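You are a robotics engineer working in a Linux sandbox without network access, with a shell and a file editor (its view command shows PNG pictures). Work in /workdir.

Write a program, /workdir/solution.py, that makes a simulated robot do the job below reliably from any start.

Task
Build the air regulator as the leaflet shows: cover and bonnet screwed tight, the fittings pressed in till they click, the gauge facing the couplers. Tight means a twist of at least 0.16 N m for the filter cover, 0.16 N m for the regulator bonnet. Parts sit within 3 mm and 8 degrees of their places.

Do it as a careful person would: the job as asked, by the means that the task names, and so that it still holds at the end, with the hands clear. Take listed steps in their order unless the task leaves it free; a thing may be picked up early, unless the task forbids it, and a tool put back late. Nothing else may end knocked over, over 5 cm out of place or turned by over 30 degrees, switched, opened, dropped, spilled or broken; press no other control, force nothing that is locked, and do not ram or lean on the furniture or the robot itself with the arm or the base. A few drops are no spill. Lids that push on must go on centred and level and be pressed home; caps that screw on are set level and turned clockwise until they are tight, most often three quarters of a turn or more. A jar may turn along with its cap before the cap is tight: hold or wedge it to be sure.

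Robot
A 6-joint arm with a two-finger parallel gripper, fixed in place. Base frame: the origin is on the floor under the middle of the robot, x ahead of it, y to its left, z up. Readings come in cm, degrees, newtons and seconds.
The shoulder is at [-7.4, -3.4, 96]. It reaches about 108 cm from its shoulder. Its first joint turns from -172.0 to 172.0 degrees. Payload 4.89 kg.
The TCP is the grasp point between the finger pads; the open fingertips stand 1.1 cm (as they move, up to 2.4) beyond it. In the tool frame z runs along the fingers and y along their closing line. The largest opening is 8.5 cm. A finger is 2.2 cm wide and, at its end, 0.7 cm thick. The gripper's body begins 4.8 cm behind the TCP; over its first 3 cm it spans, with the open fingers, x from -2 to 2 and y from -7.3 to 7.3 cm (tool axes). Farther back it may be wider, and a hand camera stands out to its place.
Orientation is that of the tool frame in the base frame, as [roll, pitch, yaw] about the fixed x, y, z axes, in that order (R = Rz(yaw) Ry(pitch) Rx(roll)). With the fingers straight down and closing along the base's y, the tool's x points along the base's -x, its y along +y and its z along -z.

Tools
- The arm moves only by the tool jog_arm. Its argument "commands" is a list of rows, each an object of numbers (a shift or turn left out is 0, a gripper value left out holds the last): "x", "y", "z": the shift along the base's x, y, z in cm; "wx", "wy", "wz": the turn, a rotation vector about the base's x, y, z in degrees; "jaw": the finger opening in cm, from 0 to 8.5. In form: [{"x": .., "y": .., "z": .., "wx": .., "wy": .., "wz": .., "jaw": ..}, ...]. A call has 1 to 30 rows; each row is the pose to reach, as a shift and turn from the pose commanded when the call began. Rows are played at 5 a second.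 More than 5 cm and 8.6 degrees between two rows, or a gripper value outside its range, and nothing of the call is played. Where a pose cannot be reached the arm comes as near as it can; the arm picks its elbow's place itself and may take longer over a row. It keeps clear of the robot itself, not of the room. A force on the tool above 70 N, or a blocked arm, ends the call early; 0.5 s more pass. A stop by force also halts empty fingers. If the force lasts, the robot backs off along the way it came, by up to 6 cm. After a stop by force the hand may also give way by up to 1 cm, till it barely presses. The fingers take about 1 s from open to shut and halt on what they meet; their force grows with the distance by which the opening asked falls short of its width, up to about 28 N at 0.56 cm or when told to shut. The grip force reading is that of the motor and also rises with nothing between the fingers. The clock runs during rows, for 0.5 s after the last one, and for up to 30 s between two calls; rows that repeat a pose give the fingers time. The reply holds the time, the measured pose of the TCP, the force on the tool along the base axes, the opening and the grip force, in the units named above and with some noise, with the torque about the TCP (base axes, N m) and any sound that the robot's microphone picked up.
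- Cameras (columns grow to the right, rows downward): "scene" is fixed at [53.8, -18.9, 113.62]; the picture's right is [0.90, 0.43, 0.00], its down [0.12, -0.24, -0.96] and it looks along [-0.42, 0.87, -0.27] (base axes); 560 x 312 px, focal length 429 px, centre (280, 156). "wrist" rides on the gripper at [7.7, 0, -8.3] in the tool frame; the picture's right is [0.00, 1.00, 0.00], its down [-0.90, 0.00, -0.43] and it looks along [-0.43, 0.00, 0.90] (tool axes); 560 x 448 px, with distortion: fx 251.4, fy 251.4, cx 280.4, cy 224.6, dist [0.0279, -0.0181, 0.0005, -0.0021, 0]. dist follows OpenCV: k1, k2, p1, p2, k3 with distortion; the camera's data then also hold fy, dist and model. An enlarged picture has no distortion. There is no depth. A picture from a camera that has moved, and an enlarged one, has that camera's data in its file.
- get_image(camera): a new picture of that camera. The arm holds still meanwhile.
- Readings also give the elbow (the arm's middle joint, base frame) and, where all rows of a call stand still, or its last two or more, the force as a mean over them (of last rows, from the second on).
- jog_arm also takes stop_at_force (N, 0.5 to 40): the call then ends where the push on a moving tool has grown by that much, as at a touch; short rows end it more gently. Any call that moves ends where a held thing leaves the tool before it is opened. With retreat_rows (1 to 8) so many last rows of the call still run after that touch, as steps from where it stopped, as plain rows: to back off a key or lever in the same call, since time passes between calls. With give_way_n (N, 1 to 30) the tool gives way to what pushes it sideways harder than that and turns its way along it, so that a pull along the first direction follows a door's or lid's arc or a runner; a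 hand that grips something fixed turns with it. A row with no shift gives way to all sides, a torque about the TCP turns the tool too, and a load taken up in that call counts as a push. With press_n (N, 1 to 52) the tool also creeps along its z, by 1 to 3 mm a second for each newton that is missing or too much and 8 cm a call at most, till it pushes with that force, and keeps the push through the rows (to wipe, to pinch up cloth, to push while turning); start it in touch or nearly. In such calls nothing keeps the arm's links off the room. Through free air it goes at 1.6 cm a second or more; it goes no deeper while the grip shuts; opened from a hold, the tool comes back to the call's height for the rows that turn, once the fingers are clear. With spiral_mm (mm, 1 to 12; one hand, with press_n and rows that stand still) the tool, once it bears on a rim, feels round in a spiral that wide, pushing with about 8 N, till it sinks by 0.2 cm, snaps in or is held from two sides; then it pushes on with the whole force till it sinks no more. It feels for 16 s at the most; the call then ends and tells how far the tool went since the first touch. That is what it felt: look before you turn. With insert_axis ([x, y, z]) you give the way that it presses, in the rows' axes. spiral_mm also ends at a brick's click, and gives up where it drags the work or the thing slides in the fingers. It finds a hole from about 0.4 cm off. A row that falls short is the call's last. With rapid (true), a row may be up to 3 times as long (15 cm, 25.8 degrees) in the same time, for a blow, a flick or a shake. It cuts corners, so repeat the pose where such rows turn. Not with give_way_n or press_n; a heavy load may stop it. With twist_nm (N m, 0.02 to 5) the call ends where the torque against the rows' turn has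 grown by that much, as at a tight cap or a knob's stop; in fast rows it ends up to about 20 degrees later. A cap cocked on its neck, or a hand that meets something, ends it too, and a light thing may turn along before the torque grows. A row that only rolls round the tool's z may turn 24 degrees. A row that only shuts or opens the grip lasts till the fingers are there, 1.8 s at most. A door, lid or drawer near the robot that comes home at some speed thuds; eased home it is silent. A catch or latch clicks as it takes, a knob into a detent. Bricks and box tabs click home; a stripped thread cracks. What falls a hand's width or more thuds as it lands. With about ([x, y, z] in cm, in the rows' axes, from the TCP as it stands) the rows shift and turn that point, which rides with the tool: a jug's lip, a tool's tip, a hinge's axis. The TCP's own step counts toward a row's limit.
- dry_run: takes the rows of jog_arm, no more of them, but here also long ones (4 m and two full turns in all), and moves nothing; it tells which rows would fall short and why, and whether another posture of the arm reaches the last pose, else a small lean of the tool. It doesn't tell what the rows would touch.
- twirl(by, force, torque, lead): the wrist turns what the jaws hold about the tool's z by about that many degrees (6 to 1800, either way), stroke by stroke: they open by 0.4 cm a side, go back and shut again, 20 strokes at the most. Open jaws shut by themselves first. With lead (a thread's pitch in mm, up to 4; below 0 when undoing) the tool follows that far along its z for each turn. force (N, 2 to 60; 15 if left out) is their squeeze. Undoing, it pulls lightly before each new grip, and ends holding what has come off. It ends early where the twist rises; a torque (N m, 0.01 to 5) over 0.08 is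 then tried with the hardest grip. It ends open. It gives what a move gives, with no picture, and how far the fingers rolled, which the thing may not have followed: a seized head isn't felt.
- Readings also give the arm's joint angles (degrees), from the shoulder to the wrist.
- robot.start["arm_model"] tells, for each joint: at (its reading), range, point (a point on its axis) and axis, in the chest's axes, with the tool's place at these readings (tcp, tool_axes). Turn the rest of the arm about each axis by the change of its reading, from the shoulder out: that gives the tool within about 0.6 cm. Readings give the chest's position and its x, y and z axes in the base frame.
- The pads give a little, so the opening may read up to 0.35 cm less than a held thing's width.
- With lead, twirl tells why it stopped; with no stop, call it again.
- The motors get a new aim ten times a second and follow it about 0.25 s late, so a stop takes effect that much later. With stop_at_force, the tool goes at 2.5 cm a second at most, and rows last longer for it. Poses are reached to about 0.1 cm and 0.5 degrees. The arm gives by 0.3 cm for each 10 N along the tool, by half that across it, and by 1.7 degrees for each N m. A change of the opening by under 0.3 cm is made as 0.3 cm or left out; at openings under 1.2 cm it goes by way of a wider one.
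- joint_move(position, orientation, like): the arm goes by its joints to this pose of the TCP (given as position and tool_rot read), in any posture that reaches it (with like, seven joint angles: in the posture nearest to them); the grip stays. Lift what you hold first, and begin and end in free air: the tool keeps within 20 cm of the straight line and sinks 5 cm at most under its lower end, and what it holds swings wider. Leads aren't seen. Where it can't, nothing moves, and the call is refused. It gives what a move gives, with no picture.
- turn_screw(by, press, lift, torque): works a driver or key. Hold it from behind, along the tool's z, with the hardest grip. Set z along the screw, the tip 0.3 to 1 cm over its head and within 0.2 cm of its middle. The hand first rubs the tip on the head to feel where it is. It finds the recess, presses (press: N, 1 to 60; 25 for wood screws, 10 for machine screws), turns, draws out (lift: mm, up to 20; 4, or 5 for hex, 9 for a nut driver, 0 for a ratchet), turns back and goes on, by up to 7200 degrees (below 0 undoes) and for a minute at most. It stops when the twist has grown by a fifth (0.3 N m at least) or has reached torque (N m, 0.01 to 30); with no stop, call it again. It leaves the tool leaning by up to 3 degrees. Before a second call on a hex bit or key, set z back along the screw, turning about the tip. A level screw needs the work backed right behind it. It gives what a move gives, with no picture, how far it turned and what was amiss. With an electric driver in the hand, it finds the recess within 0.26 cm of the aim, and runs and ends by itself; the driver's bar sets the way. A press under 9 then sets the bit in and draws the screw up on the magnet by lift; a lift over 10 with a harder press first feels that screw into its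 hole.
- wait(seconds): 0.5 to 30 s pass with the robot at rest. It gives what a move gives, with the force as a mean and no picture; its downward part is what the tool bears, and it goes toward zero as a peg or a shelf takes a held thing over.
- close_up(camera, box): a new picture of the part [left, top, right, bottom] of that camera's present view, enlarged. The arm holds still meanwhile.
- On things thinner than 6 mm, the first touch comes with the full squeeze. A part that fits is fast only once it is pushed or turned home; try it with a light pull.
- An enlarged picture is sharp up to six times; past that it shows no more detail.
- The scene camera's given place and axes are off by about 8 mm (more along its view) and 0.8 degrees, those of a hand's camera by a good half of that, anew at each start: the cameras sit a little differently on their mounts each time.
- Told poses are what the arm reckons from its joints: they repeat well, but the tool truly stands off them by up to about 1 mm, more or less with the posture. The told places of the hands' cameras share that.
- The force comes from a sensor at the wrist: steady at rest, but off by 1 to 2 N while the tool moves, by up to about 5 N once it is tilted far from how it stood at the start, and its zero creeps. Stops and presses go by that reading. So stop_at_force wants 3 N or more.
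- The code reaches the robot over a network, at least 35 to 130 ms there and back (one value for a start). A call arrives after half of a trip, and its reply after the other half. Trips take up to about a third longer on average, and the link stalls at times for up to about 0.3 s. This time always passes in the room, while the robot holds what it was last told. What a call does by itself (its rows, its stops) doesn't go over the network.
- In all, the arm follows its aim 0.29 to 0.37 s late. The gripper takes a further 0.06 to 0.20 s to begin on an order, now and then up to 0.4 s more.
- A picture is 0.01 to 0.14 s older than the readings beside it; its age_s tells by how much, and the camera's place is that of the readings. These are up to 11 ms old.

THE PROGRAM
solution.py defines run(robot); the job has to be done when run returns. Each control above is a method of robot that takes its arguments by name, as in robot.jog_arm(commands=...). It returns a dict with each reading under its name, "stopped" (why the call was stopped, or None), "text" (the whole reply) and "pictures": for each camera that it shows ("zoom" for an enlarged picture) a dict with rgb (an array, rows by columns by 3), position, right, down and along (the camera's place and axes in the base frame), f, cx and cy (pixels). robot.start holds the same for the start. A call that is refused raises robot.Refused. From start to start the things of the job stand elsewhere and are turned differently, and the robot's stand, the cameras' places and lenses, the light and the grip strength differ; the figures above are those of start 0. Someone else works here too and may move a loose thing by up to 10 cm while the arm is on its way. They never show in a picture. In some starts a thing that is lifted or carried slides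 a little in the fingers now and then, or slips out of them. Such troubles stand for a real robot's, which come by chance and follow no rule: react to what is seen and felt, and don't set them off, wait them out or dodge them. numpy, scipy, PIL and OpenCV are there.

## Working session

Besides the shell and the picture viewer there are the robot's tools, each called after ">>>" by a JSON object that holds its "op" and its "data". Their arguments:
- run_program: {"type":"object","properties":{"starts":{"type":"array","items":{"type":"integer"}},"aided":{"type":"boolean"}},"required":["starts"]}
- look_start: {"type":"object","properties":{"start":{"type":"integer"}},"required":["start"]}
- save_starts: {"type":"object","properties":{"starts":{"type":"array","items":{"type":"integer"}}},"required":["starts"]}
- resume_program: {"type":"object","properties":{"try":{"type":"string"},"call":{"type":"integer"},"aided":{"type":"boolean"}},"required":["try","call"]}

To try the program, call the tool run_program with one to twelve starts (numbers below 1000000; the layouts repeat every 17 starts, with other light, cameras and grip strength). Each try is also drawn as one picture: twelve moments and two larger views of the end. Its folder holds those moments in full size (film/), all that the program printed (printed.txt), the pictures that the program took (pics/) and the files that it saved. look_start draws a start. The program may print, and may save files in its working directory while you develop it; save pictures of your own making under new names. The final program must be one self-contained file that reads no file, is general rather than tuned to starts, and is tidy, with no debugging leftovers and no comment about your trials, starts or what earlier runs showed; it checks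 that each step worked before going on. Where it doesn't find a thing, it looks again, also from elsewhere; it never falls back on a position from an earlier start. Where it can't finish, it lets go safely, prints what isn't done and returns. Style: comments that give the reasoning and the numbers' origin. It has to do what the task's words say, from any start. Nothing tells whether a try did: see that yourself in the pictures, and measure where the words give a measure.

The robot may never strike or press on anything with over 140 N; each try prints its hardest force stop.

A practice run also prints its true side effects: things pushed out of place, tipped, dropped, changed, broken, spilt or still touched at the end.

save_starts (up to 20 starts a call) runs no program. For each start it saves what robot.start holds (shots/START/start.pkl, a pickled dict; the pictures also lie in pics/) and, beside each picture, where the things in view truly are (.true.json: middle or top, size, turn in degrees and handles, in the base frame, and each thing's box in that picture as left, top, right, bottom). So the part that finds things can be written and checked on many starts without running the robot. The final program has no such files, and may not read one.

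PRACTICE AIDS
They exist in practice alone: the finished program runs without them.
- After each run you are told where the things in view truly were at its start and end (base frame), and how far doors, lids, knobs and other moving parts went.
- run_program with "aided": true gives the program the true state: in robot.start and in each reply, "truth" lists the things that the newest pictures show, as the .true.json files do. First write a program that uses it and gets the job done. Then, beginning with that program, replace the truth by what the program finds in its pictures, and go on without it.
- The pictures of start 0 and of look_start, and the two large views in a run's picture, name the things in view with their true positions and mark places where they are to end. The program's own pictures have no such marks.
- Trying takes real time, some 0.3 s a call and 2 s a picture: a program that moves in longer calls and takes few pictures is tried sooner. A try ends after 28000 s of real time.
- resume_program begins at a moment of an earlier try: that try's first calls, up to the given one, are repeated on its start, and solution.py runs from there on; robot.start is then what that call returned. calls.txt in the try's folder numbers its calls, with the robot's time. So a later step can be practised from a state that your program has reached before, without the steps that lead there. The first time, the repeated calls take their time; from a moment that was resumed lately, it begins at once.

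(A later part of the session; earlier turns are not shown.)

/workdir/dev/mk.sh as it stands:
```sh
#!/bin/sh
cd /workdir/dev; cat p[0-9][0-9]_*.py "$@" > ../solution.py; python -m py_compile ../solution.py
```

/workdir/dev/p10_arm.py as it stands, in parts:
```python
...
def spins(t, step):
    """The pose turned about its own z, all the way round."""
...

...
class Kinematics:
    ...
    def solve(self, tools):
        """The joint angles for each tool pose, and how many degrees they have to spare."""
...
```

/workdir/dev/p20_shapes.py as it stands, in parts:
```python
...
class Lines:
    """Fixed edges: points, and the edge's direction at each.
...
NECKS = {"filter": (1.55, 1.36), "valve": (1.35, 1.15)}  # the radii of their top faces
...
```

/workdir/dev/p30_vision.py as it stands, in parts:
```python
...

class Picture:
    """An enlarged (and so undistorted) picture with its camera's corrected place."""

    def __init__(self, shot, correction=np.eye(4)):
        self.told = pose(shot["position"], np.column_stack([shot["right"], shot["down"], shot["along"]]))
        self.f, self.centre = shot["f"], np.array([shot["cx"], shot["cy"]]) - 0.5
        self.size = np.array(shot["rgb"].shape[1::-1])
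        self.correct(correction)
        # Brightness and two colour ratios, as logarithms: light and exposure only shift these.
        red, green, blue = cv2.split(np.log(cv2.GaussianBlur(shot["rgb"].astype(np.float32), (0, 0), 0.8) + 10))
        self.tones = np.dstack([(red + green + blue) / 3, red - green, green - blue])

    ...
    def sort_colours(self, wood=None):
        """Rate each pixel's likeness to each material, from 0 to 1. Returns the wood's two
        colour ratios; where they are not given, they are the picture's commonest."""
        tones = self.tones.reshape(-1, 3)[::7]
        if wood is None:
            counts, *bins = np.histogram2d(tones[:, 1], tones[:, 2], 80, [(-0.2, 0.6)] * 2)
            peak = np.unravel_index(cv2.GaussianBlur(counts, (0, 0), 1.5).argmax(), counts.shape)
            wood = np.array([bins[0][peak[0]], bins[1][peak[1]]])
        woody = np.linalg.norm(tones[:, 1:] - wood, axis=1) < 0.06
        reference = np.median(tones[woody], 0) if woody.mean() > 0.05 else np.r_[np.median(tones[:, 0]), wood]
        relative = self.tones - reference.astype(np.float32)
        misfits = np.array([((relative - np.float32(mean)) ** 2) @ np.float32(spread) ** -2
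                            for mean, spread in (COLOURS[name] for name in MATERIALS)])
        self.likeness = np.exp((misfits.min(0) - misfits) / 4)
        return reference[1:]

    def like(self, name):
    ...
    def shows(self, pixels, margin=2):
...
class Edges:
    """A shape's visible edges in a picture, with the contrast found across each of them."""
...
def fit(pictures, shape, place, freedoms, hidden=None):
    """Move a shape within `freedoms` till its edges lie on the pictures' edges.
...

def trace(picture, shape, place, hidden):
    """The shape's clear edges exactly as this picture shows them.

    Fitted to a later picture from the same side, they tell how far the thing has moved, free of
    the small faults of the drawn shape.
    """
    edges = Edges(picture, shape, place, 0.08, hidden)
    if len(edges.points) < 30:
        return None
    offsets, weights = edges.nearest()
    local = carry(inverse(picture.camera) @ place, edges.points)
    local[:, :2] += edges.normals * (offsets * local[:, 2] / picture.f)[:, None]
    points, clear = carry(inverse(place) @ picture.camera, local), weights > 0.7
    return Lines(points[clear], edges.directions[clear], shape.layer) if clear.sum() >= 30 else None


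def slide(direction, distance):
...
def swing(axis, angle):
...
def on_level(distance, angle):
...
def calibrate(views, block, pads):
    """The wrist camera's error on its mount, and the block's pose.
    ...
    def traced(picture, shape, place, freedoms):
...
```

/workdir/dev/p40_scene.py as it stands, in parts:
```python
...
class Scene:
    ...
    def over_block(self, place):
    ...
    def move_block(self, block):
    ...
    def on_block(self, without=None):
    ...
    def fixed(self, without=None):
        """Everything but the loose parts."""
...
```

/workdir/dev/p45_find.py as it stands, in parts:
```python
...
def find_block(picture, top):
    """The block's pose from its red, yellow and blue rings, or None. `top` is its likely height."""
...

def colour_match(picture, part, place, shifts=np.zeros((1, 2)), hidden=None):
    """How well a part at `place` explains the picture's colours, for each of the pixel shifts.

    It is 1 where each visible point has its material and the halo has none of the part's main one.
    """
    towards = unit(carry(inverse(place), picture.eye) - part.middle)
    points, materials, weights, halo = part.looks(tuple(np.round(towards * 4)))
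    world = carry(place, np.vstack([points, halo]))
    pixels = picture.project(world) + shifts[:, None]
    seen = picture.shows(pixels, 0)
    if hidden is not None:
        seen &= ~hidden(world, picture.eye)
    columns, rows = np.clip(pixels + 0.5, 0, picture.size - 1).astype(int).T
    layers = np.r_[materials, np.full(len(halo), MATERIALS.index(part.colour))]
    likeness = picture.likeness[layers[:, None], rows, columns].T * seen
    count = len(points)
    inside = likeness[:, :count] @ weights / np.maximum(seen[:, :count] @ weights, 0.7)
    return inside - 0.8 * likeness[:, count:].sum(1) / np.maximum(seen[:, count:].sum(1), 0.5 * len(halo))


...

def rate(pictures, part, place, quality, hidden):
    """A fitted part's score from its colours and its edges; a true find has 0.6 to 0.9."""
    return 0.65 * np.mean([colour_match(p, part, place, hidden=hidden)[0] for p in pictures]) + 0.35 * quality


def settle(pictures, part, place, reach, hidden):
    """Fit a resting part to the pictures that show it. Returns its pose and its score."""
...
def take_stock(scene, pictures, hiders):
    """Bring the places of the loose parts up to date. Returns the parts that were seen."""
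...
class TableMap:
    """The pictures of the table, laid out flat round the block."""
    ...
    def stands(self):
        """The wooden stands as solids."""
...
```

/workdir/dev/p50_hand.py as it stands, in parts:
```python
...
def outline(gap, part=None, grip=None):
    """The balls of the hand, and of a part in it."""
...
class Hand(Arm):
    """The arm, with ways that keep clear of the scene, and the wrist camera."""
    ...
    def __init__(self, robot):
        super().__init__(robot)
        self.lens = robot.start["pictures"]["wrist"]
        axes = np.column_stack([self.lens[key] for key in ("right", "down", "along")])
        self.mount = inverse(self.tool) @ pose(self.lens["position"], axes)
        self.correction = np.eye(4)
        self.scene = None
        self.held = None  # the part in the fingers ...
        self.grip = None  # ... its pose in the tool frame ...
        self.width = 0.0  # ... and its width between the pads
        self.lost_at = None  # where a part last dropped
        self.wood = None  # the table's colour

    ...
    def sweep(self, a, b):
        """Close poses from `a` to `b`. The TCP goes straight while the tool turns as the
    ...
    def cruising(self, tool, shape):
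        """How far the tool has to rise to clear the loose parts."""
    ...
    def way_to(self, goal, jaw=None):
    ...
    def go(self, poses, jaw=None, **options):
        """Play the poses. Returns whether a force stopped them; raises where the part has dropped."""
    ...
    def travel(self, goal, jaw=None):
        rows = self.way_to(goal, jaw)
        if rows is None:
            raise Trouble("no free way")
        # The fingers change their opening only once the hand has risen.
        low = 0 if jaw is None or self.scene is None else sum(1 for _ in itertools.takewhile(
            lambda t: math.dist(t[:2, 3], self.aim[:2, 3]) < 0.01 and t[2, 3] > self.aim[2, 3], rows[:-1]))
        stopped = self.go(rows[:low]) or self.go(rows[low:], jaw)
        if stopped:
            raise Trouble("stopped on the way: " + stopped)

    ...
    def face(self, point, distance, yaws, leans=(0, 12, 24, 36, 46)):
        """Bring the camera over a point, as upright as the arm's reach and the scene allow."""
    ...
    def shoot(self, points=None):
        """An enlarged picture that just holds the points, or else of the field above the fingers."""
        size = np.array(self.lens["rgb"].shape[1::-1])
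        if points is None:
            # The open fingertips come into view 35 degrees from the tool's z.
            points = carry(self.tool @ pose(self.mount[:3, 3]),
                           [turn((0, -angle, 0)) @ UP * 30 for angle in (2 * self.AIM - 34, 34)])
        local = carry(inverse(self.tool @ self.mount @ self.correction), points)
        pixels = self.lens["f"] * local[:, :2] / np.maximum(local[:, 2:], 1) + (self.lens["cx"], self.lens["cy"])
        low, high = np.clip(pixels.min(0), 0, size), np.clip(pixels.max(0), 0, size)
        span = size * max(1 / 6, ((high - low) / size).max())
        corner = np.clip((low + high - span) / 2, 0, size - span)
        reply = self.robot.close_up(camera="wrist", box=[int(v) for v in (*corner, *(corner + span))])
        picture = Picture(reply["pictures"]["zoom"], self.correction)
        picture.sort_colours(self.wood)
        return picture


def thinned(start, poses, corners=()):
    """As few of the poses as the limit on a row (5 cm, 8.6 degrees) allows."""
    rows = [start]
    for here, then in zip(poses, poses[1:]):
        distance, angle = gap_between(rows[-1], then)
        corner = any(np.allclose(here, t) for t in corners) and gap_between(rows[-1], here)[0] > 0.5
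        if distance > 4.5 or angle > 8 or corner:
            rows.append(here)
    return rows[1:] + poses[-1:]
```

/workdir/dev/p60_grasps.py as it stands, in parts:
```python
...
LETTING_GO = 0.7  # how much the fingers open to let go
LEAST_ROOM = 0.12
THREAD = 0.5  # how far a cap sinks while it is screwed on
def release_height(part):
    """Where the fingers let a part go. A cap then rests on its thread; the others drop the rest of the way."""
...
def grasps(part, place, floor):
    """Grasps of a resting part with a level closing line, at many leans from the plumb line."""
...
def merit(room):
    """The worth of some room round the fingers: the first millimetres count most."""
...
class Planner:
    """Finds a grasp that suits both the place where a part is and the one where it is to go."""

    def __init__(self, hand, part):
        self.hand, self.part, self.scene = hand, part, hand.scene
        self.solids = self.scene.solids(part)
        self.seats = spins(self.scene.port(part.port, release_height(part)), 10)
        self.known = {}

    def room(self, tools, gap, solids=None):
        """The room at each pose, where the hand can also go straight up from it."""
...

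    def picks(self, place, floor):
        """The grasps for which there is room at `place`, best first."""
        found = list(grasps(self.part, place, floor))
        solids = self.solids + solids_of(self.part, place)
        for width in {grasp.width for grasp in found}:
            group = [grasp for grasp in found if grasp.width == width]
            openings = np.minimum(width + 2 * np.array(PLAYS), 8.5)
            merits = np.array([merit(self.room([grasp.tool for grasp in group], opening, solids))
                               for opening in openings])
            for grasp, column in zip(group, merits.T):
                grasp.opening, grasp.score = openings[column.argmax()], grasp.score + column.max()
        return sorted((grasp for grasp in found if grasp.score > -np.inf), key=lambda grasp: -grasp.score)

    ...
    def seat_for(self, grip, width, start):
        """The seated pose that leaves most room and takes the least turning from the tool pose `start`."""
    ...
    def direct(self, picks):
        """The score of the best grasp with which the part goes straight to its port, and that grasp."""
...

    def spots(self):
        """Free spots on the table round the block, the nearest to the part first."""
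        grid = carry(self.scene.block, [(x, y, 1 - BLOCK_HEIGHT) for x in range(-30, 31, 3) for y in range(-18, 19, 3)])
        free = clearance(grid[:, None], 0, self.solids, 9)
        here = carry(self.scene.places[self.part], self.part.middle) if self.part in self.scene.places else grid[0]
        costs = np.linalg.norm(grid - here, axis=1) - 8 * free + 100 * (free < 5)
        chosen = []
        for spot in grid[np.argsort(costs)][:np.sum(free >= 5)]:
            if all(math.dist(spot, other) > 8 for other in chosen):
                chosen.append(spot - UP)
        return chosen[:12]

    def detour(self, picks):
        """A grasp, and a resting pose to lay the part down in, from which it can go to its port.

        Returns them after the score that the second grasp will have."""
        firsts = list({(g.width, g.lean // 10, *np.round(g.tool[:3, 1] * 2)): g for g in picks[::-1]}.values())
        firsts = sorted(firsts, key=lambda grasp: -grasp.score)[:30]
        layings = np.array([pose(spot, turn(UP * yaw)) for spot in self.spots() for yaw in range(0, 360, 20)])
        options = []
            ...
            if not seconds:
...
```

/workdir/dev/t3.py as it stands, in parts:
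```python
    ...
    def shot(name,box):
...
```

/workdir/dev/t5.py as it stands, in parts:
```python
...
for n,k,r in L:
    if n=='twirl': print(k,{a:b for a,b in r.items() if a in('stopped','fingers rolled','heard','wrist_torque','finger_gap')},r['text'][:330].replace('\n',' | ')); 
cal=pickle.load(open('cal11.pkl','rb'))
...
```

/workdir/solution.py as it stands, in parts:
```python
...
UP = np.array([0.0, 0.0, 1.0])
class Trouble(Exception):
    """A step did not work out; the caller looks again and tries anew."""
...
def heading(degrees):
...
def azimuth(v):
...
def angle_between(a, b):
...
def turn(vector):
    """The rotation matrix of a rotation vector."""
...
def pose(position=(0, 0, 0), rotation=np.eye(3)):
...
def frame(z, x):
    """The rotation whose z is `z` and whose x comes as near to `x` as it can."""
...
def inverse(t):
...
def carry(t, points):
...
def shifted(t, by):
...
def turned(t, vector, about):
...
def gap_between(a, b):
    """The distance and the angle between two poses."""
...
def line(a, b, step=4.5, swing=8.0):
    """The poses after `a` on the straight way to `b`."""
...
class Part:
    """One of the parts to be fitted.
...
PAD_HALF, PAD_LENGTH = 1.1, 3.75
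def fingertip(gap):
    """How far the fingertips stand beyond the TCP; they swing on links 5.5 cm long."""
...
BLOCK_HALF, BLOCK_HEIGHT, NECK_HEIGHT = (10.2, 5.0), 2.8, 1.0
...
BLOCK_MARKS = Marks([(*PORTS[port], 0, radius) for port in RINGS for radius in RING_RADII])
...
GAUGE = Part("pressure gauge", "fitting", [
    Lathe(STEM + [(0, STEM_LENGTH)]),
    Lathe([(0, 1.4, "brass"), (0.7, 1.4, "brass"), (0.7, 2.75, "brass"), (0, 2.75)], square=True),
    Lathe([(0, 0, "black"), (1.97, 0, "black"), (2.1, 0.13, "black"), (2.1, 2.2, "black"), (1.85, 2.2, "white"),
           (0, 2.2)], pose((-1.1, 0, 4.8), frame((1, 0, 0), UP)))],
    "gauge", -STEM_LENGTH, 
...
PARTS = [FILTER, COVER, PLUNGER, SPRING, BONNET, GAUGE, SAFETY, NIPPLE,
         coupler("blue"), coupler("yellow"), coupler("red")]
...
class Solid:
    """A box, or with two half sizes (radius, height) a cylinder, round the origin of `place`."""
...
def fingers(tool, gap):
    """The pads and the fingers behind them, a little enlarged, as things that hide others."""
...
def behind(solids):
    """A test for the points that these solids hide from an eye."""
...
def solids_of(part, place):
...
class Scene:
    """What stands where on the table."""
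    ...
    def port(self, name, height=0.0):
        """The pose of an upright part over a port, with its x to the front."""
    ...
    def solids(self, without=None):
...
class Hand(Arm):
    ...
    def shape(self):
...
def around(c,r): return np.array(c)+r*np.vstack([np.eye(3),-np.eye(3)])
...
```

View /tmp/a.png

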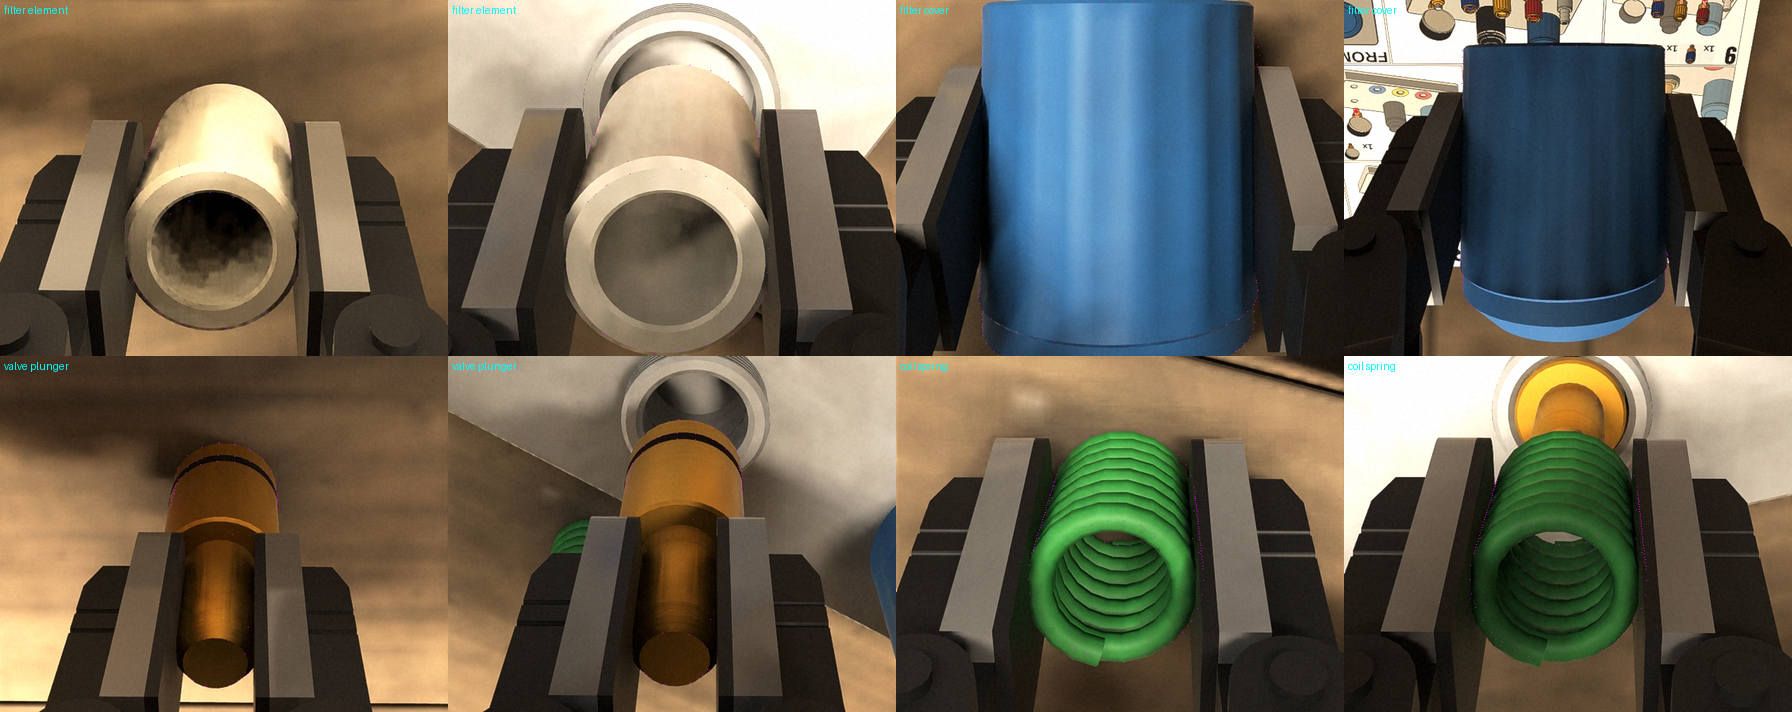

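```bash
cd /workdir/dev; python - <<'EOF'
s=open('p30_vision.py').read()
s=s.replace('''        self.told = pose(shot["position"], np.column_stack([shot["right"], shot["down"], shot["along"]]))
''','''        self.told = camera_pose(shot)
''')
s=s.replace('''class Picture:''','''def camera_pose(shot):
    axes = np.column_stack([shot["right"], shot["down"], shot["along"]])
    return pose(shot["position"], Rotation.from_matrix(axes).as_matrix())


class Picture:''')
s=s.replace('''def trace(picture, shape, place, hidden):
    """The shape's clear edges''','''def trace(picture, part, place, hidden):
    """The part's clear edges''')
s=s.replace('''    edges = Edges(picture, shape, place, 0.08, hidden)
    if len(edges.points) < 30:''','''    drawn = Lines(*Part.edges(part, carry(inverse(place), picture.eye), 0.15))
    edges = Edges(picture, drawn, place, 0.12, hidden)
    if len(edges.points) < 30:''')
s=s.replace("return Lines(points[clear], edges.directions[clear], shape.layer) if","return Lines(points[clear], edges.directions[clear]) if")
s=s.replace('''        return reference[1:]
''','''        self.wood = reference[1:]
''')
s=s.replace('''        """Rate each pixel's likeness to each material, from 0 to 1. Returns the wood's two
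        colour ratios; where they are not given, they are the picture's commonest."""''','''        """Rate each pixel's likeness to each material, from 0 to 1. Where the wood's two colour
        ratios are not given, they are the picture's commonest."""''')
open('p30_vision.py','w').write(s)

s=open('p50_hand.py').read()
s=s.replace('''        axes = np.column_stack([self.lens[key] for key in ("right", "down", "along")])
        self.mount = inverse(self.tool) @ pose(self.lens["position"], axes)
''','''        self.mount = inverse(self.tool) @ camera_pose(self.lens)
''')
s=s.replace('''        picture.sort_colours(self.wood)
        return picture
''','''        picture.sort_colours(self.wood)
        # The arm is at rest and free now, so the next rows count from where it truly is.
        self.aim = self.tool = picture.told @ inverse(self.mount)
        return picture
''')
s=s.replace("self.go(rows[low:], jaw)","self.go(rows[low:] + [goal], jaw)")
s=s.replace('''def thinned(''','''def around(centre, radius):
    return centre + radius * np.vstack([np.eye(3), -np.eye(3)])


def thinned(''')
open('p50_hand.py','w').write(s)

s=open('p45_find.py').read()
s=s.replace('''def colour_match(picture, part, place, shifts=np.zeros((1, 2)), hidden=None):''','''def colour_match(picture, part, place, shifts=np.zeros((1, 2)), hidden=None, alone=True):''')
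s=s.replace('''    It is 1 where each visible point has its material and the halo has none of the part's main one.
''','''    It is 1 where each visible point has its material and, for a part that rests `alone` on the
    wood, the halo has none of the part's main one.
''')
s=s.replace('''np.maximum(seen[:, :count] @ weights, 0.7)
    return inside - 0.8 * likeness''','''np.maximum(seen[:, :count] @ weights, 0.7 if alone else 0.3)
    return inside - 0.8 * alone * likeness''')
s=s.replace('''def rate(pictures, part, place, quality, hidden):
    """A fitted part's score from its colours and its edges; a true find has 0.6 to 0.9."""
    return 0.65 * np.mean([colour_match(p, part, place, hidden=hidden)[0] for p in pictures]) + 0.35 * quality
''','''def rate(pictures, part, place, quality, hidden, alone=True):
    """A fitted part's score from its colours and its edges; a true find has 0.6 to 0.9."""
    match = np.mean([colour_match(picture, part, place, hidden=hidden, alone=alone)[0] for picture in pictures])
    return 0.65 * match + 0.35 * quality if alone else 0.4 * match + 0.6 * quality
''')
open('p45_find.py','w').write(s)
EOF
cat > p70_job.py <<'EOF'

# ----------------------------------------------------------------------------
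# Keeping track of the workplace
# ----------------------------------------------------------------------------

class Lookout:
    """Takes the pictures from which the scene is built and kept up to date."""

    TABLE = 75.0  # an ordinary table's height; it only aims the first pictures
    HALF_WIDTH = 48.0  # the workplace to either side of the block; a wall and other work lie beyond

    def __init__(self, hand):
        self.hand, self.scene = hand, None

    def front(self):
        return azimuth(-self.scene.block[:3, 1])

    def search_block(self):
        """Sweep the table from high up till the block shows. Returns its rough pose."""
        for radius, bearing in itertools.product((64, 48, 80), (58, 20, 40, 90, -15, -50)):
            try:
                self.hand.face(heading(bearing) * radius + UP * self.TABLE, 50, [bearing + 180])
            except Trouble:
                continue
            picture = self.hand.shoot()
            block = find_block(picture, self.TABLE + BLOCK_HEIGHT)
            if block is not None:
                self.hand.wood = picture.wood
                return block
        raise Trouble("the block was not found")

    def set_up(self):
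        """Find the block, and calibrate the camera on its rings and on the fingers."""
        hand = self.hand
        block = self.search_block()
        self.scene = hand.scene = Scene(block)
        # Till the leaflet has been seen, the hand keeps out of the room behind the block.
        self.scene.surroundings = [Solid(block @ pose((0, 40, 0)), (90, 22, 26))]
        views, pads = [], []
        for side, lean, distance in ((85, 0, 24), (0, 0, 32), (-85, 0, 24), (0, 35, 22)):
            try:
                hand.face(self.scene.port("yellow")[:3, 3], distance,
                          [self.front() + side, self.front() + 0.7 * side], (lean, lean + 10))
            except Trouble:
                continue
            views.append(hand.shoot(carry(block, list(itertools.product((-9, 9), (-6, 5), (0,))))))
        for gap in (3.0, 7.5):
            hand.go([hand.aim] * 3, gap)
            tip = fingertip(gap)
            corners = list(itertools.product((PAD_HALF,), (-gap / 2 - 1.4, gap / 2 + 1.4), (tip + 0.4, tip - 4.3)))
            pads.append((hand.shoot(carry(hand.tool, corners)), hand.tool, hand.gap))
        hand.correction, block = calibrate(views, block, pads)
        surroundings = self.scene.surroundings
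        self.scene = hand.scene = Scene(block)
        self.scene.surroundings = surroundings

    def survey(self, sides=(0, 30, -30), distance=44):
        """Look over the whole workplace: the stands, the leaflet and the loose parts."""
        scene, pictures = self.scene, []
        for x, y in ((0, -12), (-33, -12), (-33, 13), (0, 13), (33, 13), (33, -12)):
            spot = carry(scene.block, (x, y, -BLOCK_HEIGHT))
            try:
                self.hand.face(spot, distance, [self.front() + side for side in sides] + [azimuth(spot) + 180])
            except Trouble:
                continue
            pictures.append(self.hand.shoot())
        table = TableMap(pictures, scene.block)
        leaflet = table.leaflet()
        if not leaflet:
            raise Trouble("the leaflet was not found")
        scene.surroundings = table.stands() + leaflet
        right = Solid(scene.block @ pose((self.HALF_WIDTH + 26, 0, 0)), (20, 100, 8))
        scene.surroundings.append(right)
        take_stock(scene, pictures, [])
        # A part that lies farther out shows that there is room for a hand over it.
        reach = min([carry(inverse(scene.block) @ place, part.middle)[0] for part, place in scene.places.items()],
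                    default=0)
        scene.surroundings.append(Solid(scene.block @ pose((min(-self.HALF_WIDTH, reach - 9) - 20, 0, 0)),
                                        (20, 100, 100)))

    def look_at(self, point, field, distance=27, side=0, leans=(0, 12, 24, 36, 46)):
        """Two pictures of the `field`, from places 12 cm apart; the second gives depth."""
        hand, towards = self.hand, azimuth(point - self.hand.kinematics.base) + 180
        hand.face(point, distance, [towards + side + k for k in (0, 25, -25, 50, -50)], leans)
        pictures = [hand.shoot(field)]
        for step in (-12, 12, -7, 7):
            goal = shifted(hand.aim, step * hand.aim[:3, 1])
            if hand.kinematics.solve([goal])[1][0] > 4 and hand.way_to(goal):
                hand.travel(goal)
                return pictures + [hand.shoot(field)]
        return pictures

    def find(self, part):
        """Look closely at a loose part. Where it is not, look round that place, then everywhere."""
        scene, hand = self.scene, self.hand
        last = hand.lost_at if part not in scene.places else carry(scene.places[part], part.middle)
        for search in range(5):
            for side in (0, 45):
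                if part in scene.places:
                    last = carry(scene.places[part], part.middle)
                    if part in take_stock(scene, self.look_at(last, around(last, 7), side=side), []):
                        # One that has moved far was seen from the side only.
                        if math.dist(last, carry(scene.places[part], part.middle)) < 4:
                            return
            if search == 0 and last is not None:
                spot = last * (1, 1, 0) + UP * scene.table
                take_stock(scene, self.look_at(spot, around(spot, 15), 38), [])
            elif search in (1, 3):
                self.look_on_block(part)
            else:
                self.survey(*(((), ((70, 50), 40))[search == 4]))
        raise Trouble(f"the {part.name} was not found")

    def look_on_block(self, part):
        pass

    def fit_block(self, pictures, hiders, reach=0.6):
        """Follow the block, which is loose. Returns whether it showed where it should."""
        scene = self.scene
        block, quality = fit(pictures, BLOCK_MARKS, scene.block, on_level(reach, 5 * reach),
                             behind(hiders + scene.on_block()))
        note("block", q=quality, shift=(block - scene.block)[:3, 3], turn=gap_between(block, scene.block)[1])
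        if quality > 0.45:
            scene.move_block(block)
        return quality > 0.45

    def look_at_block(self, extra=()):
        """Two pictures of the block, to which it is fitted anew."""
        scene, hand = self.scene, self.hand
        for _ in range(2):
            corners = carry(scene.block, list(itertools.product((-11.5, 11.5), (-6, 6), (0, 6))))
            pictures = self.look_at(scene.block[:3, 3], corners, 30, leans=(12, 24, 0, 36))
            if self.fit_block(pictures, list(extra)) or self.fit_block(pictures, list(extra), 2.0):
                return pictures
            hand.face(scene.block[:3, 3], 44, [self.front(), self.front() + 30, self.front() - 30])
            block = find_block(hand.shoot(), scene.block[2, 3])
            if block is not None:
                scene.move_block(shifted(block, UP * (scene.block - block)[2, 3]))
        raise Trouble("the block was lost from sight")

    def measure(self, pictures, part, expected):
        """A part's pose in its port, or None where the pictures do not show it there."""
        scene = self.scene
        hidden = behind(scene.fixed(part))
        shifts = [slide(axis, reach) for axis, reach in zip(np.eye(3), (0.4, 0.4, 0.8))]
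        turns = [swing(UP, 20)] if part is GAUGE else []
        place, _ = fit(pictures, part, expected, shifts + turns, hidden)
        place, quality = fit(pictures, part, place, [np.multiply(row, 0.3) for row in shifts + turns]
                             + [swing(axis, 5) for axis in np.eye(3)[:2]], hidden)
        score = rate(pictures, part, place, quality, hidden, alone=False)
        off = carry(inverse(scene.port(part.port)) @ place, part.middle) - part.middle
        note("measure", part=part.name, q=quality, score=score, off=off, tilt=angle_between(place[:3, 2], UP),
             yaw=azimuth(scene.port(part.port)[:3, :3].T @ place[:3, 0]))
        if score < 0.5 or math.hypot(*off[:2]) > 0.3:
            return None
        return scene.port(part.port, off[2]) @ pose(rotation=turn(UP * azimuth(
            scene.port(part.port)[:3, :3].T @ place[:3, 0])))

    def check(self, part):
        """Look whether the part sits in its port; from then on it counts as fitted, or as lost."""
        scene = self.scene
        scene.fitted.add(part)
        try:
            pictures = self.look_at_block()
        finally:
            scene.fitted.discard(part)
        place = self.measure(pictures, part, scene.places.pop(part))
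        if place is None:
            self.hand.lost_at = scene.port(part.port)[:3, 3]
            raise Trouble(f"the {part.name} is not in its port")
        scene.places[part] = place
        scene.fitted.add(part)
        return scene.over_block(place)


# ----------------------------------------------------------------------------
# The job
# ----------------------------------------------------------------------------

class Fitter:
    """Brings the parts to their ports and makes them fast."""

    TWIST = 0.25  # N m: half as much again as the task asks for
    PITCH = 1.6  # mm: a cap sinks by its 0.5 cm in about 1100 degrees

    def __init__(self, hand, lookout):
        self.hand, self.lookout, self.scene = hand, lookout, lookout.scene
        self.traced = None  # the held part's edges, as they showed when it was taken
        self.taken_at = None  # the tool's pose at that time
        self.clicked = set()

    # -- Taking and leaving ---------------------------------------------------

    def hiders(self, part):
        return behind(fingers(self.hand.tool, self.hand.gap) + self.scene.fixed(part))

    def picture_of(self, part, place):
        return self.hand.shoot(around(carry(place, part.middle), part.length / 2 + 1.5))

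    def rise(self):
        """Straight up, till the hand is clear of the loose parts, and by 2 cm at least."""
        hand = self.hand
        height = max(2, hand.cruising(hand.aim, outline(hand.jaw, hand.held, hand.grip)))
        hand.go(line(hand.aim, shifted(hand.aim, UP * height), 1.5))

    def close_on(self, part, tool, width):
        """Come straight down to `tool` and shut the fingers."""
        hand = self.hand
        if hand.go(line(hand.aim, tool, 0.5), stop_at_force=6):
            self.rise()
            raise Trouble(f"the fingers met something on the way to the {part.name}")
        hand.go([tool] * 3, max(0, width - 1))
        note("closed", gap=hand.gap, width=width, force=hand.force)
        if not -0.4 < hand.gap - width < 0.25:
            hand.go([tool] * 2, max(hand.gap, width) + LETTING_GO)
            self.rise()
            raise Trouble(f"the fingers missed the {part.name}")

    def take(self, part, grasp):
        hand, place = self.hand, self.scene.places[part]
        hand.travel(shifted(grasp.tool, UP * max(3, hand.cruising(grasp.tool, outline(grasp.opening)))),
                    grasp.opening)
        # Someone may have moved it meanwhile; and from here the camera sees it best.
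        picture = self.picture_of(part, place)
        found, score = settle([picture], part, place, 0.4, self.hiders(part))
        distance, angle = gap_between(found @ pose(part.middle), place @ pose(part.middle))
        note("hover", part=part.name, score=score, distance=distance, angle=angle, place=found)
        if score < 0.5 or distance > 0.45 or angle > 7:
            raise Trouble(f"the {part.name} is no longer where it was")
        tool = found @ inverse(grasp.grip)
        hand.go([shifted(tool, UP * (hand.aim - tool)[2, 3])])
        self.close_on(part, tool, grasp.width)
        del self.scene.places[part]
        hand.held, hand.width, self.taken_at = part, grasp.width, tool
        picture = self.picture_of(part, found)
        # The fingers have centred the part, but its height is still that of its rest.
        held = hand.tool @ grasp.grip
        held = shifted(held, UP * (carry(found, part.middle) - carry(held, part.middle))[2])
        hand.grip = inverse(hand.tool) @ held
        self.traced = trace(picture, part, held, self.hiders(part))

    def check_grip(self):
        """Measure how the part has slid between the pads, which keep it in the tool's x-z plane."""
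        hand, part = self.hand, self.hand.held
        picture = self.picture_of(part, hand.tool @ hand.grip)
        x, y, z = hand.tool[:3, :3].T
        held, hidden = hand.tool @ hand.grip, self.hiders(part)
        quality = 0.0
        for reach in (0.4, 1.0) if self.traced else ():
            place, quality = fit([picture], self.traced, held, [slide(x, reach), slide(z, reach), swing(y, 20 * reach)])
            if quality > 0.65:
                break
        note("grip", part=part.name, q=quality, n=self.traced and len(self.traced.points))
        if quality <= 0.65:
            starts = [turned(shifted(held, step * held[:3, 2]), y * angle, hand.tool[:3, 3] + z)
                      for step in (0, -0.8, 0.8) for angle in (0, -15, 15, -30, 30)]
            fits = [fit([picture], part, start, [slide(x, 0.6), slide(z, 0.6), swing(y, 10)], hidden) for start in starts]
            score, place = max(((rate([picture], part, *found, hidden, alone=False), found[0]) for found in fits),
                               key=lambda pair: pair[0])
            note("grip anew", score=score)
            if score < 0.55:
                raise Trouble(f"the {part.name} cannot be made out in the fingers")
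            self.traced = trace(picture, part, place, hidden)
        note("slid", tip=(inverse(hand.tool) @ place - hand.grip)[:3, 3], angle=gap_between(place, held)[1])
        hand.grip = inverse(hand.tool) @ place

    def let_go(self):
        hand, part = self.hand, self.hand.held
        self.scene.places[part], hand.held = hand.tool @ hand.grip, None
        hand.go([hand.aim] * 3, hand.width + LETTING_GO)
        top = carry(self.scene.places[part], part.points)[:, 2].max()
        tips = carry(hand.aim, outline(hand.jaw)[:20, :3])[:, 2].min()
        hand.go(line(hand.aim, shifted(hand.aim, UP * max(1, top - tips + 1)), 1.0))

    def lay_down(self, tool):
        """Lower the held part to the tool pose `tool`, or till it touches, and let it go."""
        hand = self.hand
        hand.travel(shifted(tool, UP * max(2, hand.cruising(tool, outline(hand.gap, hand.held, hand.grip)))))
        hand.go(line(hand.aim, shifted(tool, UP * 1.0), 0.5) + line(shifted(tool, UP * 1.0), tool, 0.15),
                stop_at_force=4)
        self.let_go()

    def put_back(self):
        """After a trouble, leave a held part where it was taken."""
        if self.hand.held is not None:
            self.rise()
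            self.lay_down(self.taken_at)

    # -- Setting in -----------------------------------------------------------

    def entry(self, part):
        """The height at which a part's lower end can first meet something in its port."""
        tops = [other.seat + other.length for other in self.scene.fitted if other.port == part.port]
        return max(tops + [NECK_HEIGHT if part.port in NECKS else 0.0])

    def aim_at_port(self, planner):
        """Hold the part over its port, as the pictures from there show both. Returns its pose when set in."""
        hand, scene, part = self.hand, self.scene, self.hand.held
        for _ in range(4):
            planner.refresh()
            seat = planner.seat_for(hand.grip, hand.width, hand.aim)
            if seat is None:
                raise Trouble(f"there is no room to set the {part.name} in")
            over = shifted(seat, UP * (self.entry(part) + 2 - release_height(part))) @ inverse(hand.grip)
            hand.travel(shifted(over, UP * max(0, hand.cruising(over, outline(hand.gap, part, hand.grip)))))
            block, grip = scene.block, hand.grip
            picture = hand.shoot(around(scene.port(part.port)[:3, 3], 7))
            hiders = fingers(hand.tool, hand.gap) + solids_of(part, hand.tool @ grip)
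            if not self.lookout.fit_block([picture], hiders):
                self.lookout.look_at_block(hiders)
                continue
            self.check_grip()
            seat = scene.block @ inverse(block) @ seat
            distance, angle = gap_between(over, shifted(seat, UP * (self.entry(part) + 2 - release_height(part)))
                                          @ inverse(hand.grip))
            if distance < 0.4 and angle < 3:
                return seat
        raise Trouble(f"the {part.name} does not stay still over its port")

    def set_in(self, planner):
        """Lower the held part into its port and let it go."""
        hand, scene, part = self.hand, self.scene, self.hand.held
        # A cap goes down till it rests on its thread. Past the chamfers, a part is guided.
        beyond = 0.2 if part.kind == "cap" else 0.0
        guided = NECK_HEIGHT - 0.22 if part.kind == "cap" else self.entry(part) - 0.45
        for attempt in range(3):
            seat = self.aim_at_port(planner)
            goal = shifted(seat, -UP * beyond) @ inverse(hand.grip)
            near = shifted(goal, UP * (self.entry(part) + 0.4 - release_height(part) + beyond))
            above = shifted(goal, UP * (hand.aim - goal)[2, 3])
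            hand.go([above])
            stopped = hand.go(line(above, near, 0.5) + line(near, goal, 0.15), stop_at_force=4)
            height = scene.over_block(hand.tool @ hand.grip)
            note("lowered", part=part.name, stopped=stopped, height=height, force=hand.force)
            if height > guided:
                hand.go([hand.aim] * 2, press_n=8, spiral_mm=4, insert_axis=[0, 0, -1])
                hand.aim = hand.tool
                height = scene.over_block(hand.tool @ hand.grip)
                note("spiral", height=height, force=hand.force, text=hand.reply["stopped"])
            if height < guided:
                return self.let_go()
            self.rise()
        raise Trouble(f"the {part.name} does not go into its port")

    def make_room(self, part):
        """Lay a neighbour aside that keeps the fingers from the part."""
        scene = self.scene
        here = carry(scene.places[part], part.middle)
        near = [other for other in scene.places if other is not part and other not in scene.fitted
                and math.dist(here, carry(scene.places[other], other.middle)) < 9]
        for other in sorted(near, key=lambda other: math.dist(here, carry(scene.places[other], other.middle))):
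            planner = Planner(self.hand, other)
            _, grasp, goal = planner.detour(planner.picks(scene.places[other]), away=here)
            if grasp is not None:
                self.take(other, grasp)
                return self.lay_down(goal @ inverse(grasp.grip))
        raise Trouble(f"the {part.name} cannot be taken where it lies")

    def bring(self, part):
        """Find the part, lay it down anew where that is needed, and set it in."""
        for relaid in range(4):
            self.lookout.find(part)
            planner = Planner(self.hand, part)
            picks = planner.picks(self.scene.places[part])
            score, grasp = planner.direct(picks)
            note("plan", part=part.name, picks=len(picks), score=score, lean=grasp and grasp.lean,
                 bite=grasp and grasp.bite, place=self.scene.places[part])
            if grasp is None or (score < Planner.GOOD and not relaid):
                better, first, goal = planner.detour(picks)
                note("detour", score=better, width=first and first.width, lean=first and first.lean)
                if better > score + 0.3:
                    self.take(part, first)
                    self.lay_down(goal @ inverse(first.grip))
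                    continue
            if grasp is None:
                self.make_room(part)
                continue
            self.take(part, grasp)
            self.set_in(planner)
            return self.lookout.check(part)
        raise Trouble(f"the {part.name} does not come to lie well")

    # -- Making fast ----------------------------------------------------------

    def come_over(self, part, tools, gap, costs=0.0):
        """Go over the one of these plumb poses that leaves most room. Returns that pose."""
        hand, planner = self.hand, Planner(self.hand, part)
        q, _ = hand.kinematics.solve(np.concatenate([[hand.aim], tools]))
        merits = merit(planner.room(tools, gap)) - 0.0007 * np.abs(q[1:] - q[0]).sum(1) - costs
        if merits.max() == -np.inf:
            raise Trouble(f"there is no room over the {part.name}")
        tool = tools[merits.argmax()]
        top = carry(self.scene.places[part], UP * part.length)[2]
        hand.travel(shifted(tool, UP * (top + 1.5 + fingertip(gap) - tool[2, 3])), gap)
        return tool

    def plumb(self, part, height, gap):
        """The tool straight over the part, with the fingertips at that height on it."""
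        return self.scene.places[part] @ pose(UP * (height + fingertip(gap)), frame(-UP, (1, 0, 0)))

    def push(self, part, force):
        """Push straight down, up to that force. The arm gives by 0.03 cm for each newton."""
        hand = self.hand
        depth = self.scene.over_block(self.scene.places[part]) - part.seat + 0.03 * force + 0.8
        rows = line(hand.aim, shifted(hand.aim, -UP * depth), max(0.1, depth / 29))
        stopped = hand.go(rows, stop_at_force=force)
        note("pushed", part=part.name, stopped=stopped, heard=hand.reply.get("heard"), force=hand.force,
             height=hand.tool[2, 3] - self.scene.block[2, 3])
        if hand.reply.get("heard") and any(word in str(hand.reply["heard"]) for word in ("snap", "click")):
            self.clicked.add(part)

    def press(self, part):
        """Press a fitting home with the shut fingertips."""
        hand = self.hand
        tool = self.come_over(part, spins(self.plumb(part, part.length + 0.3, 0), 15), 0.0)
        for force in (20, 32):
            hand.go(line(hand.aim, tool, 0.5), stop_at_force=6)
            self.push(part, force)
            hand.go(line(hand.aim, shifted(tool, UP), 1.0))
            if part in self.clicked:
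                return
        raise Trouble(f"the {part.name} did not click")

    def face_gauge(self):
        """Take the gauge by its flat faces, turn its dial to the front and press it home."""
        hand, scene, hold = self.hand, self.scene, GAUGE.holds[1]
        place = scene.places[GAUGE]
        tools = spins(self.plumb(GAUGE, 4.2, hold.width) @ pose(rotation=turn(UP * 90)), 180)
        ends = scene.port("gauge", scene.over_block(place)) @ inverse(place) @ tools
        (q, _), (q_end, spare) = hand.kinematics.solve(tools), hand.kinematics.solve(ends)
        costs = 0.005 * np.abs(q_end - q).sum(1) + np.where(spare > 3, 0, np.inf)
        tool = self.come_over(GAUGE, tools, hold.width + 1.6, costs)
        self.close_on(GAUGE, tool, hold.width)
        end = scene.port("gauge", scene.over_block(place)) @ inverse(place) @ tool
        hand.go(thinned(tool, hand.sweep(tool, end)) + [end], twist_nm=0.3)
        note("turned", stopped=hand.reply["stopped"], torque=hand.reply["wrist_torque"])
        scene.places[GAUGE] = hand.tool @ inverse(tool) @ place
        if GAUGE not in self.clicked:
            self.push(GAUGE, 22)
        hand.go([hand.aim] * 3, hold.width + 1.2)
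        hand.go(line(hand.aim, shifted(hand.aim, UP * 4), 1.0))

    def screw(self, part):
        """Screw a cap on from above till the wrist feels the twist."""
        hand, hold = self.hand, part.holds[0]
        planner = Planner(hand, part)
        # Between strokes the fingers open by up to 1 cm a side, and they go all the way round.
        for bite in (2.6, 2.2, 1.9, 1.6, 1.3):
            tools = spins(self.plumb(part, hold.line[-1, 2] - bite, hold.width), 15)
            rooms = planner.room(pose(-UP * THREAD) @ tools, hold.width + 2)
            if rooms[rooms > -1].min(initial=1) > LEAST_ROOM:
                break
        tool = self.come_over(part, tools, hold.width + 1.4)
        self.close_on(part, tool, hold.width)
        rolled, tight = 0.0, False
        while not tight and rolled < 2000:
            reply = hand.note(hand.robot.twirl(by=600, force=20, torque=self.TWIST, lead=self.PITCH))
            rolled += max(reply.get("fingers rolled") or 0, 100)
            tight = "torque asked" in (reply["stopped"] or "")
            note("twirl", bite=bite, rolled=rolled, stopped=reply["stopped"], force=hand.force, gap=hand.gap,
                 heard=reply.get("heard"))
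        hand.aim, hand.jaw = hand.tool, hand.gap
        hand.go(line(hand.aim, shifted(hand.aim, UP * 5), 1.0))
        height = self.lookout.check(part)
        if not tight or height > part.seat + 0.25:
            raise Trouble(f"the {part.name} is not screwed home")

    def dial_error(self):
        return angle_between(self.scene.places[GAUGE][:3, 0], self.scene.port("gauge")[:3, 0])

    def install(self, part):
        if part not in self.scene.fitted:
            self.bring(part)
        if part.kind == "cap":
            return self.screw(part)
        if part is GAUGE and (part not in self.clicked or self.dial_error() > 4):
            self.face_gauge()
            self.lookout.check(part)
        if part.kind == "fitting" and part not in self.clicked:
            self.press(part)
            self.scene.places[part] = shifted(self.scene.places[part], UP * (
                part.seat - self.scene.over_block(self.scene.places[part])))
        if abs(self.scene.over_block(self.scene.places[part]) - part.seat) > 0.3:
            raise Trouble(f"the {part.name} is not down on its seat")
        if part is GAUGE and self.dial_error() > 4:
            raise Trouble("the gauge does not face the couplers")


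def persist(step, tries, recover=None):
    """Run a step till it goes through without trouble."""
    for left in reversed(range(tries)):
        try:
            return step()
        except Trouble as trouble:
            print("Trouble:", trouble)
            if recover is not None:
                persist(recover, 2)
            if not left:
                raise


def run(robot):
    hand = Hand(robot)
    lookout, undone = Lookout(hand), list(PARTS)
    try:
        persist(lookout.set_up, 3)
        persist(lookout.survey, 2)
        fitter = Fitter(hand, lookout)
        for part in PARTS:
            persist(functools.partial(fitter.install, part), 8, fitter.put_back)
            undone.remove(part)
            print("Fitted:", part.name)
        lookout.look_at_block()
    except (Trouble, robot.Refused) as trouble:
        print("Stopped:", trouble)
    print("Not done: " + ", ".join(part.name for part in undone) if undone else "The regulator is built.")
EOF
python - <<'EOF'
s=open('/workdir/dev/p60_grasps.py').read()
s=s.replace('''    def __init__(self, hand, part):
        self.hand, self.part, self.scene = hand, part, hand.scene
        self.solids = self.scene.solids(part)
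        self.seats = spins(self.scene.port(part.port, release_height(part)), 10)
        self.known = {}
''','''    GOOD = 2.1  # a grasp with a lower score is worth laying the part down anew

    def __init__(self, hand, part):
        self.hand, self.part, self.scene = hand, part, hand.scene
        self.refresh()

    def refresh(self):
        self.solids = self.scene.solids(self.part)
        self.seats = spins(self.scene.port(self.part.port, release_height(self.part)), 10)
        self.known = {}
''')
s=s.replace('''    def picks(self, place, floor):
        """The grasps for which there is room at `place`, best first."""
        found = list(grasps(self.part, place, floor))
''','''    def picks(self, place):
        """The grasps for which there is room at `place`, best first."""
        lowest = carry(place, self.part.points)[:, 2].min()
        found = list(grasps(self.part, place, self.scene.table if lowest < self.scene.table + 1 else lowest))
''')
s=s.replace("def spots(self):","def spots(self, away):").replace("def detour(self, picks):","def detour(self, picks, away=None):").replace("self.spots()","self.spots(away)")
s=s.replace('''        here = carry(self.scene.places[self.part], self.part.middle) if self.part in self.scene.places else grid[0]
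''','''        if away is not None:
            free = np.minimum(free, np.linalg.norm(grid - away, axis=1) - 6)
        here = carry(self.scene.places[self.part], self.part.middle)
''')
open('/workdir/dev/p60_grasps.py','w').write(s)
EOF
cat > x3.py <<'EOF'


import pickle, time, traceback
LOG=[]; SPY=[None]
def fmt(v):
    if isinstance(v,np.ndarray): return str(np.round(v,2).tolist()) if v.size<5 else '@%s z%s'%(np.round(v[:3,3],2).tolist(),np.round(v[:3,2],2).tolist())
    return '%.2f'%v if isinstance(v,(float,np.floating)) else str(v)[:70]
def note(what,**k):
    s=SPY[0]; tr=''
    if 'part' in k and what in('hover','measure','grip') and k['part'] in s.T:
        t=s.T[k['part']]; tr=' TRUE %s yaw %s tilt %s'%(t['centre'],t['yaw'],t['tilt'])
        if 'place' in k: tr+=' err '+fmt(carry(k['place'],[p for p in PARTS if p.name==k['part']][0].middle)-t['centre'])
    s.f.write('%3d %5.0f %s %s%s\n'%(len(LOG),s.t,what,' '.join(a+'='+fmt(b) for a,b in k.items()),tr)); s.f.flush()
class Spy:
    def __init__(s,r): s.r=r; s.start=r.start; s.Refused=r.Refused; s.T={}; s.t=0; s.f=open('notes.txt','w')
    def __getattr__(s,n):
        def f(**k):
            r=getattr(s.r,n)(**k); s.t=r.get('time',s.t)
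            for t in r.get('truth') or []: s.T[t['name']]=t
            LOG.append((n,k,dict(r)))
            if r.get('heard'): note('HEARD',sound=r['heard'])
            return r
        return f
_run=run; _print=print
def print(*a):
    if a[0]!='Fitted:': _print(len(LOG),*a)
    note('** '+' '.join(map(str,a)))
_init=Hand.__init__; HANDS=[]
def _i(self,robot): _init(self,robot); HANDS.append(self)
Hand.__init__=_i
def run(robot):
    s=SPY[0]=Spy(robot); t0=time.process_time()
    try: _run(s)
    except Exception: _print(traceback.format_exc()[-900:])
    finally:
        _print('cpu %.0f calls %d'%(time.process_time()-t0,len(LOG)))
        h=HANDS[0]; pickle.dump(dict(log=LOG,start=robot.start,correction=h.correction,wood=h.wood,block=h.scene and h.scene.block),open('log2.pkl','wb'))
EOF
./mk.sh x3.py; python -m pyflakes ../solution.py 2>/dev/null | head
```

```text
(no output)
```

>>> {"op": "run_program", "data": {"starts": [2], "aided": true}}

```text
start 2: the program ran to its end; ended at 875 s after 343 calls; force stops 0; side effects: none; picture: runs/015_start2/film.png
truly, at the start (base frame, cm): filter element middle [64.9, 12.1, 76.0], turned -52.0 degrees; valve plunger middle [63.1, -14.3, 76.5], turned -80.0 degrees; coil spring middle [62.5, -5.3, 75.5], turned -115.0 degrees; hose nipple middle [71.9, 9.9, 74.9], turned 118.0 degrees; red coupler middle [55.1, 47.7, 75.1], turned -72.0 degrees; yellow coupler middle [42.2, 21.5, 75.1], turned 73.0 degrees; blue coupler middle [70.2, -0.5, 75.1], turned 86.0 degrees; safety valve middle [46.9, -1.8, 74.9], turned 44.0 degrees; pressure gauge middle [54.8, -27.3, 75.1], turned -88.0 degrees; filter cover middle [34.4, 32.3, 76.1], turned 146.0 degrees; regulator bonnet middle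 [72.3, -28.7, 75.9], turned -157.0 degrees; regulator block middle [56.0, 10.0, 75.9], turned -90.0 degrees; leaflet middle [88.6, -1.4, 87.3], turned -92.0 degrees; wooden stand middle [54.0, 32.5, 75.1], turned -90.0 degrees; wooden stand middle [54.0, -12.5, 75.1], turned -90.0 degrees
truly, at the end (base frame, cm): hose nipple middle [52.8, 18.3, 77.9], turned 124.0 degrees; red coupler middle [52.7, 14.2, 78.0], turned 118.0 degrees; yellow coupler middle [52.6, 10.1, 78.0], turned 146.0 degrees; blue coupler middle [52.5, 6.0, 78.0], turned 122.0 degrees; safety valve middle [52.4, 1.9, 78.3], turned -111.0 degrees; pressure gauge middle [57.7, 2.8, 78.9], turned -91.0 degrees; filter cover middle [58.0, 16.8, 79.5], turned -105.0 degrees; regulator bonnet middle [57.8, 9.8, 80.0], turned -155.0 degrees; wooden stand middle [54.0, -12.5, 75.1], turned -90.0 degrees; regulator block middle [55.7, 10.0, 75.9], turned -91.0 degrees; leaflet middle [88.6, -1.4, 87.3], turned -92.0 degrees; wooden stand middle [54.0, 32.5, 75.1], turned -90.0 degrees
343 The regulator is built.
cpu 90 calls 343
```

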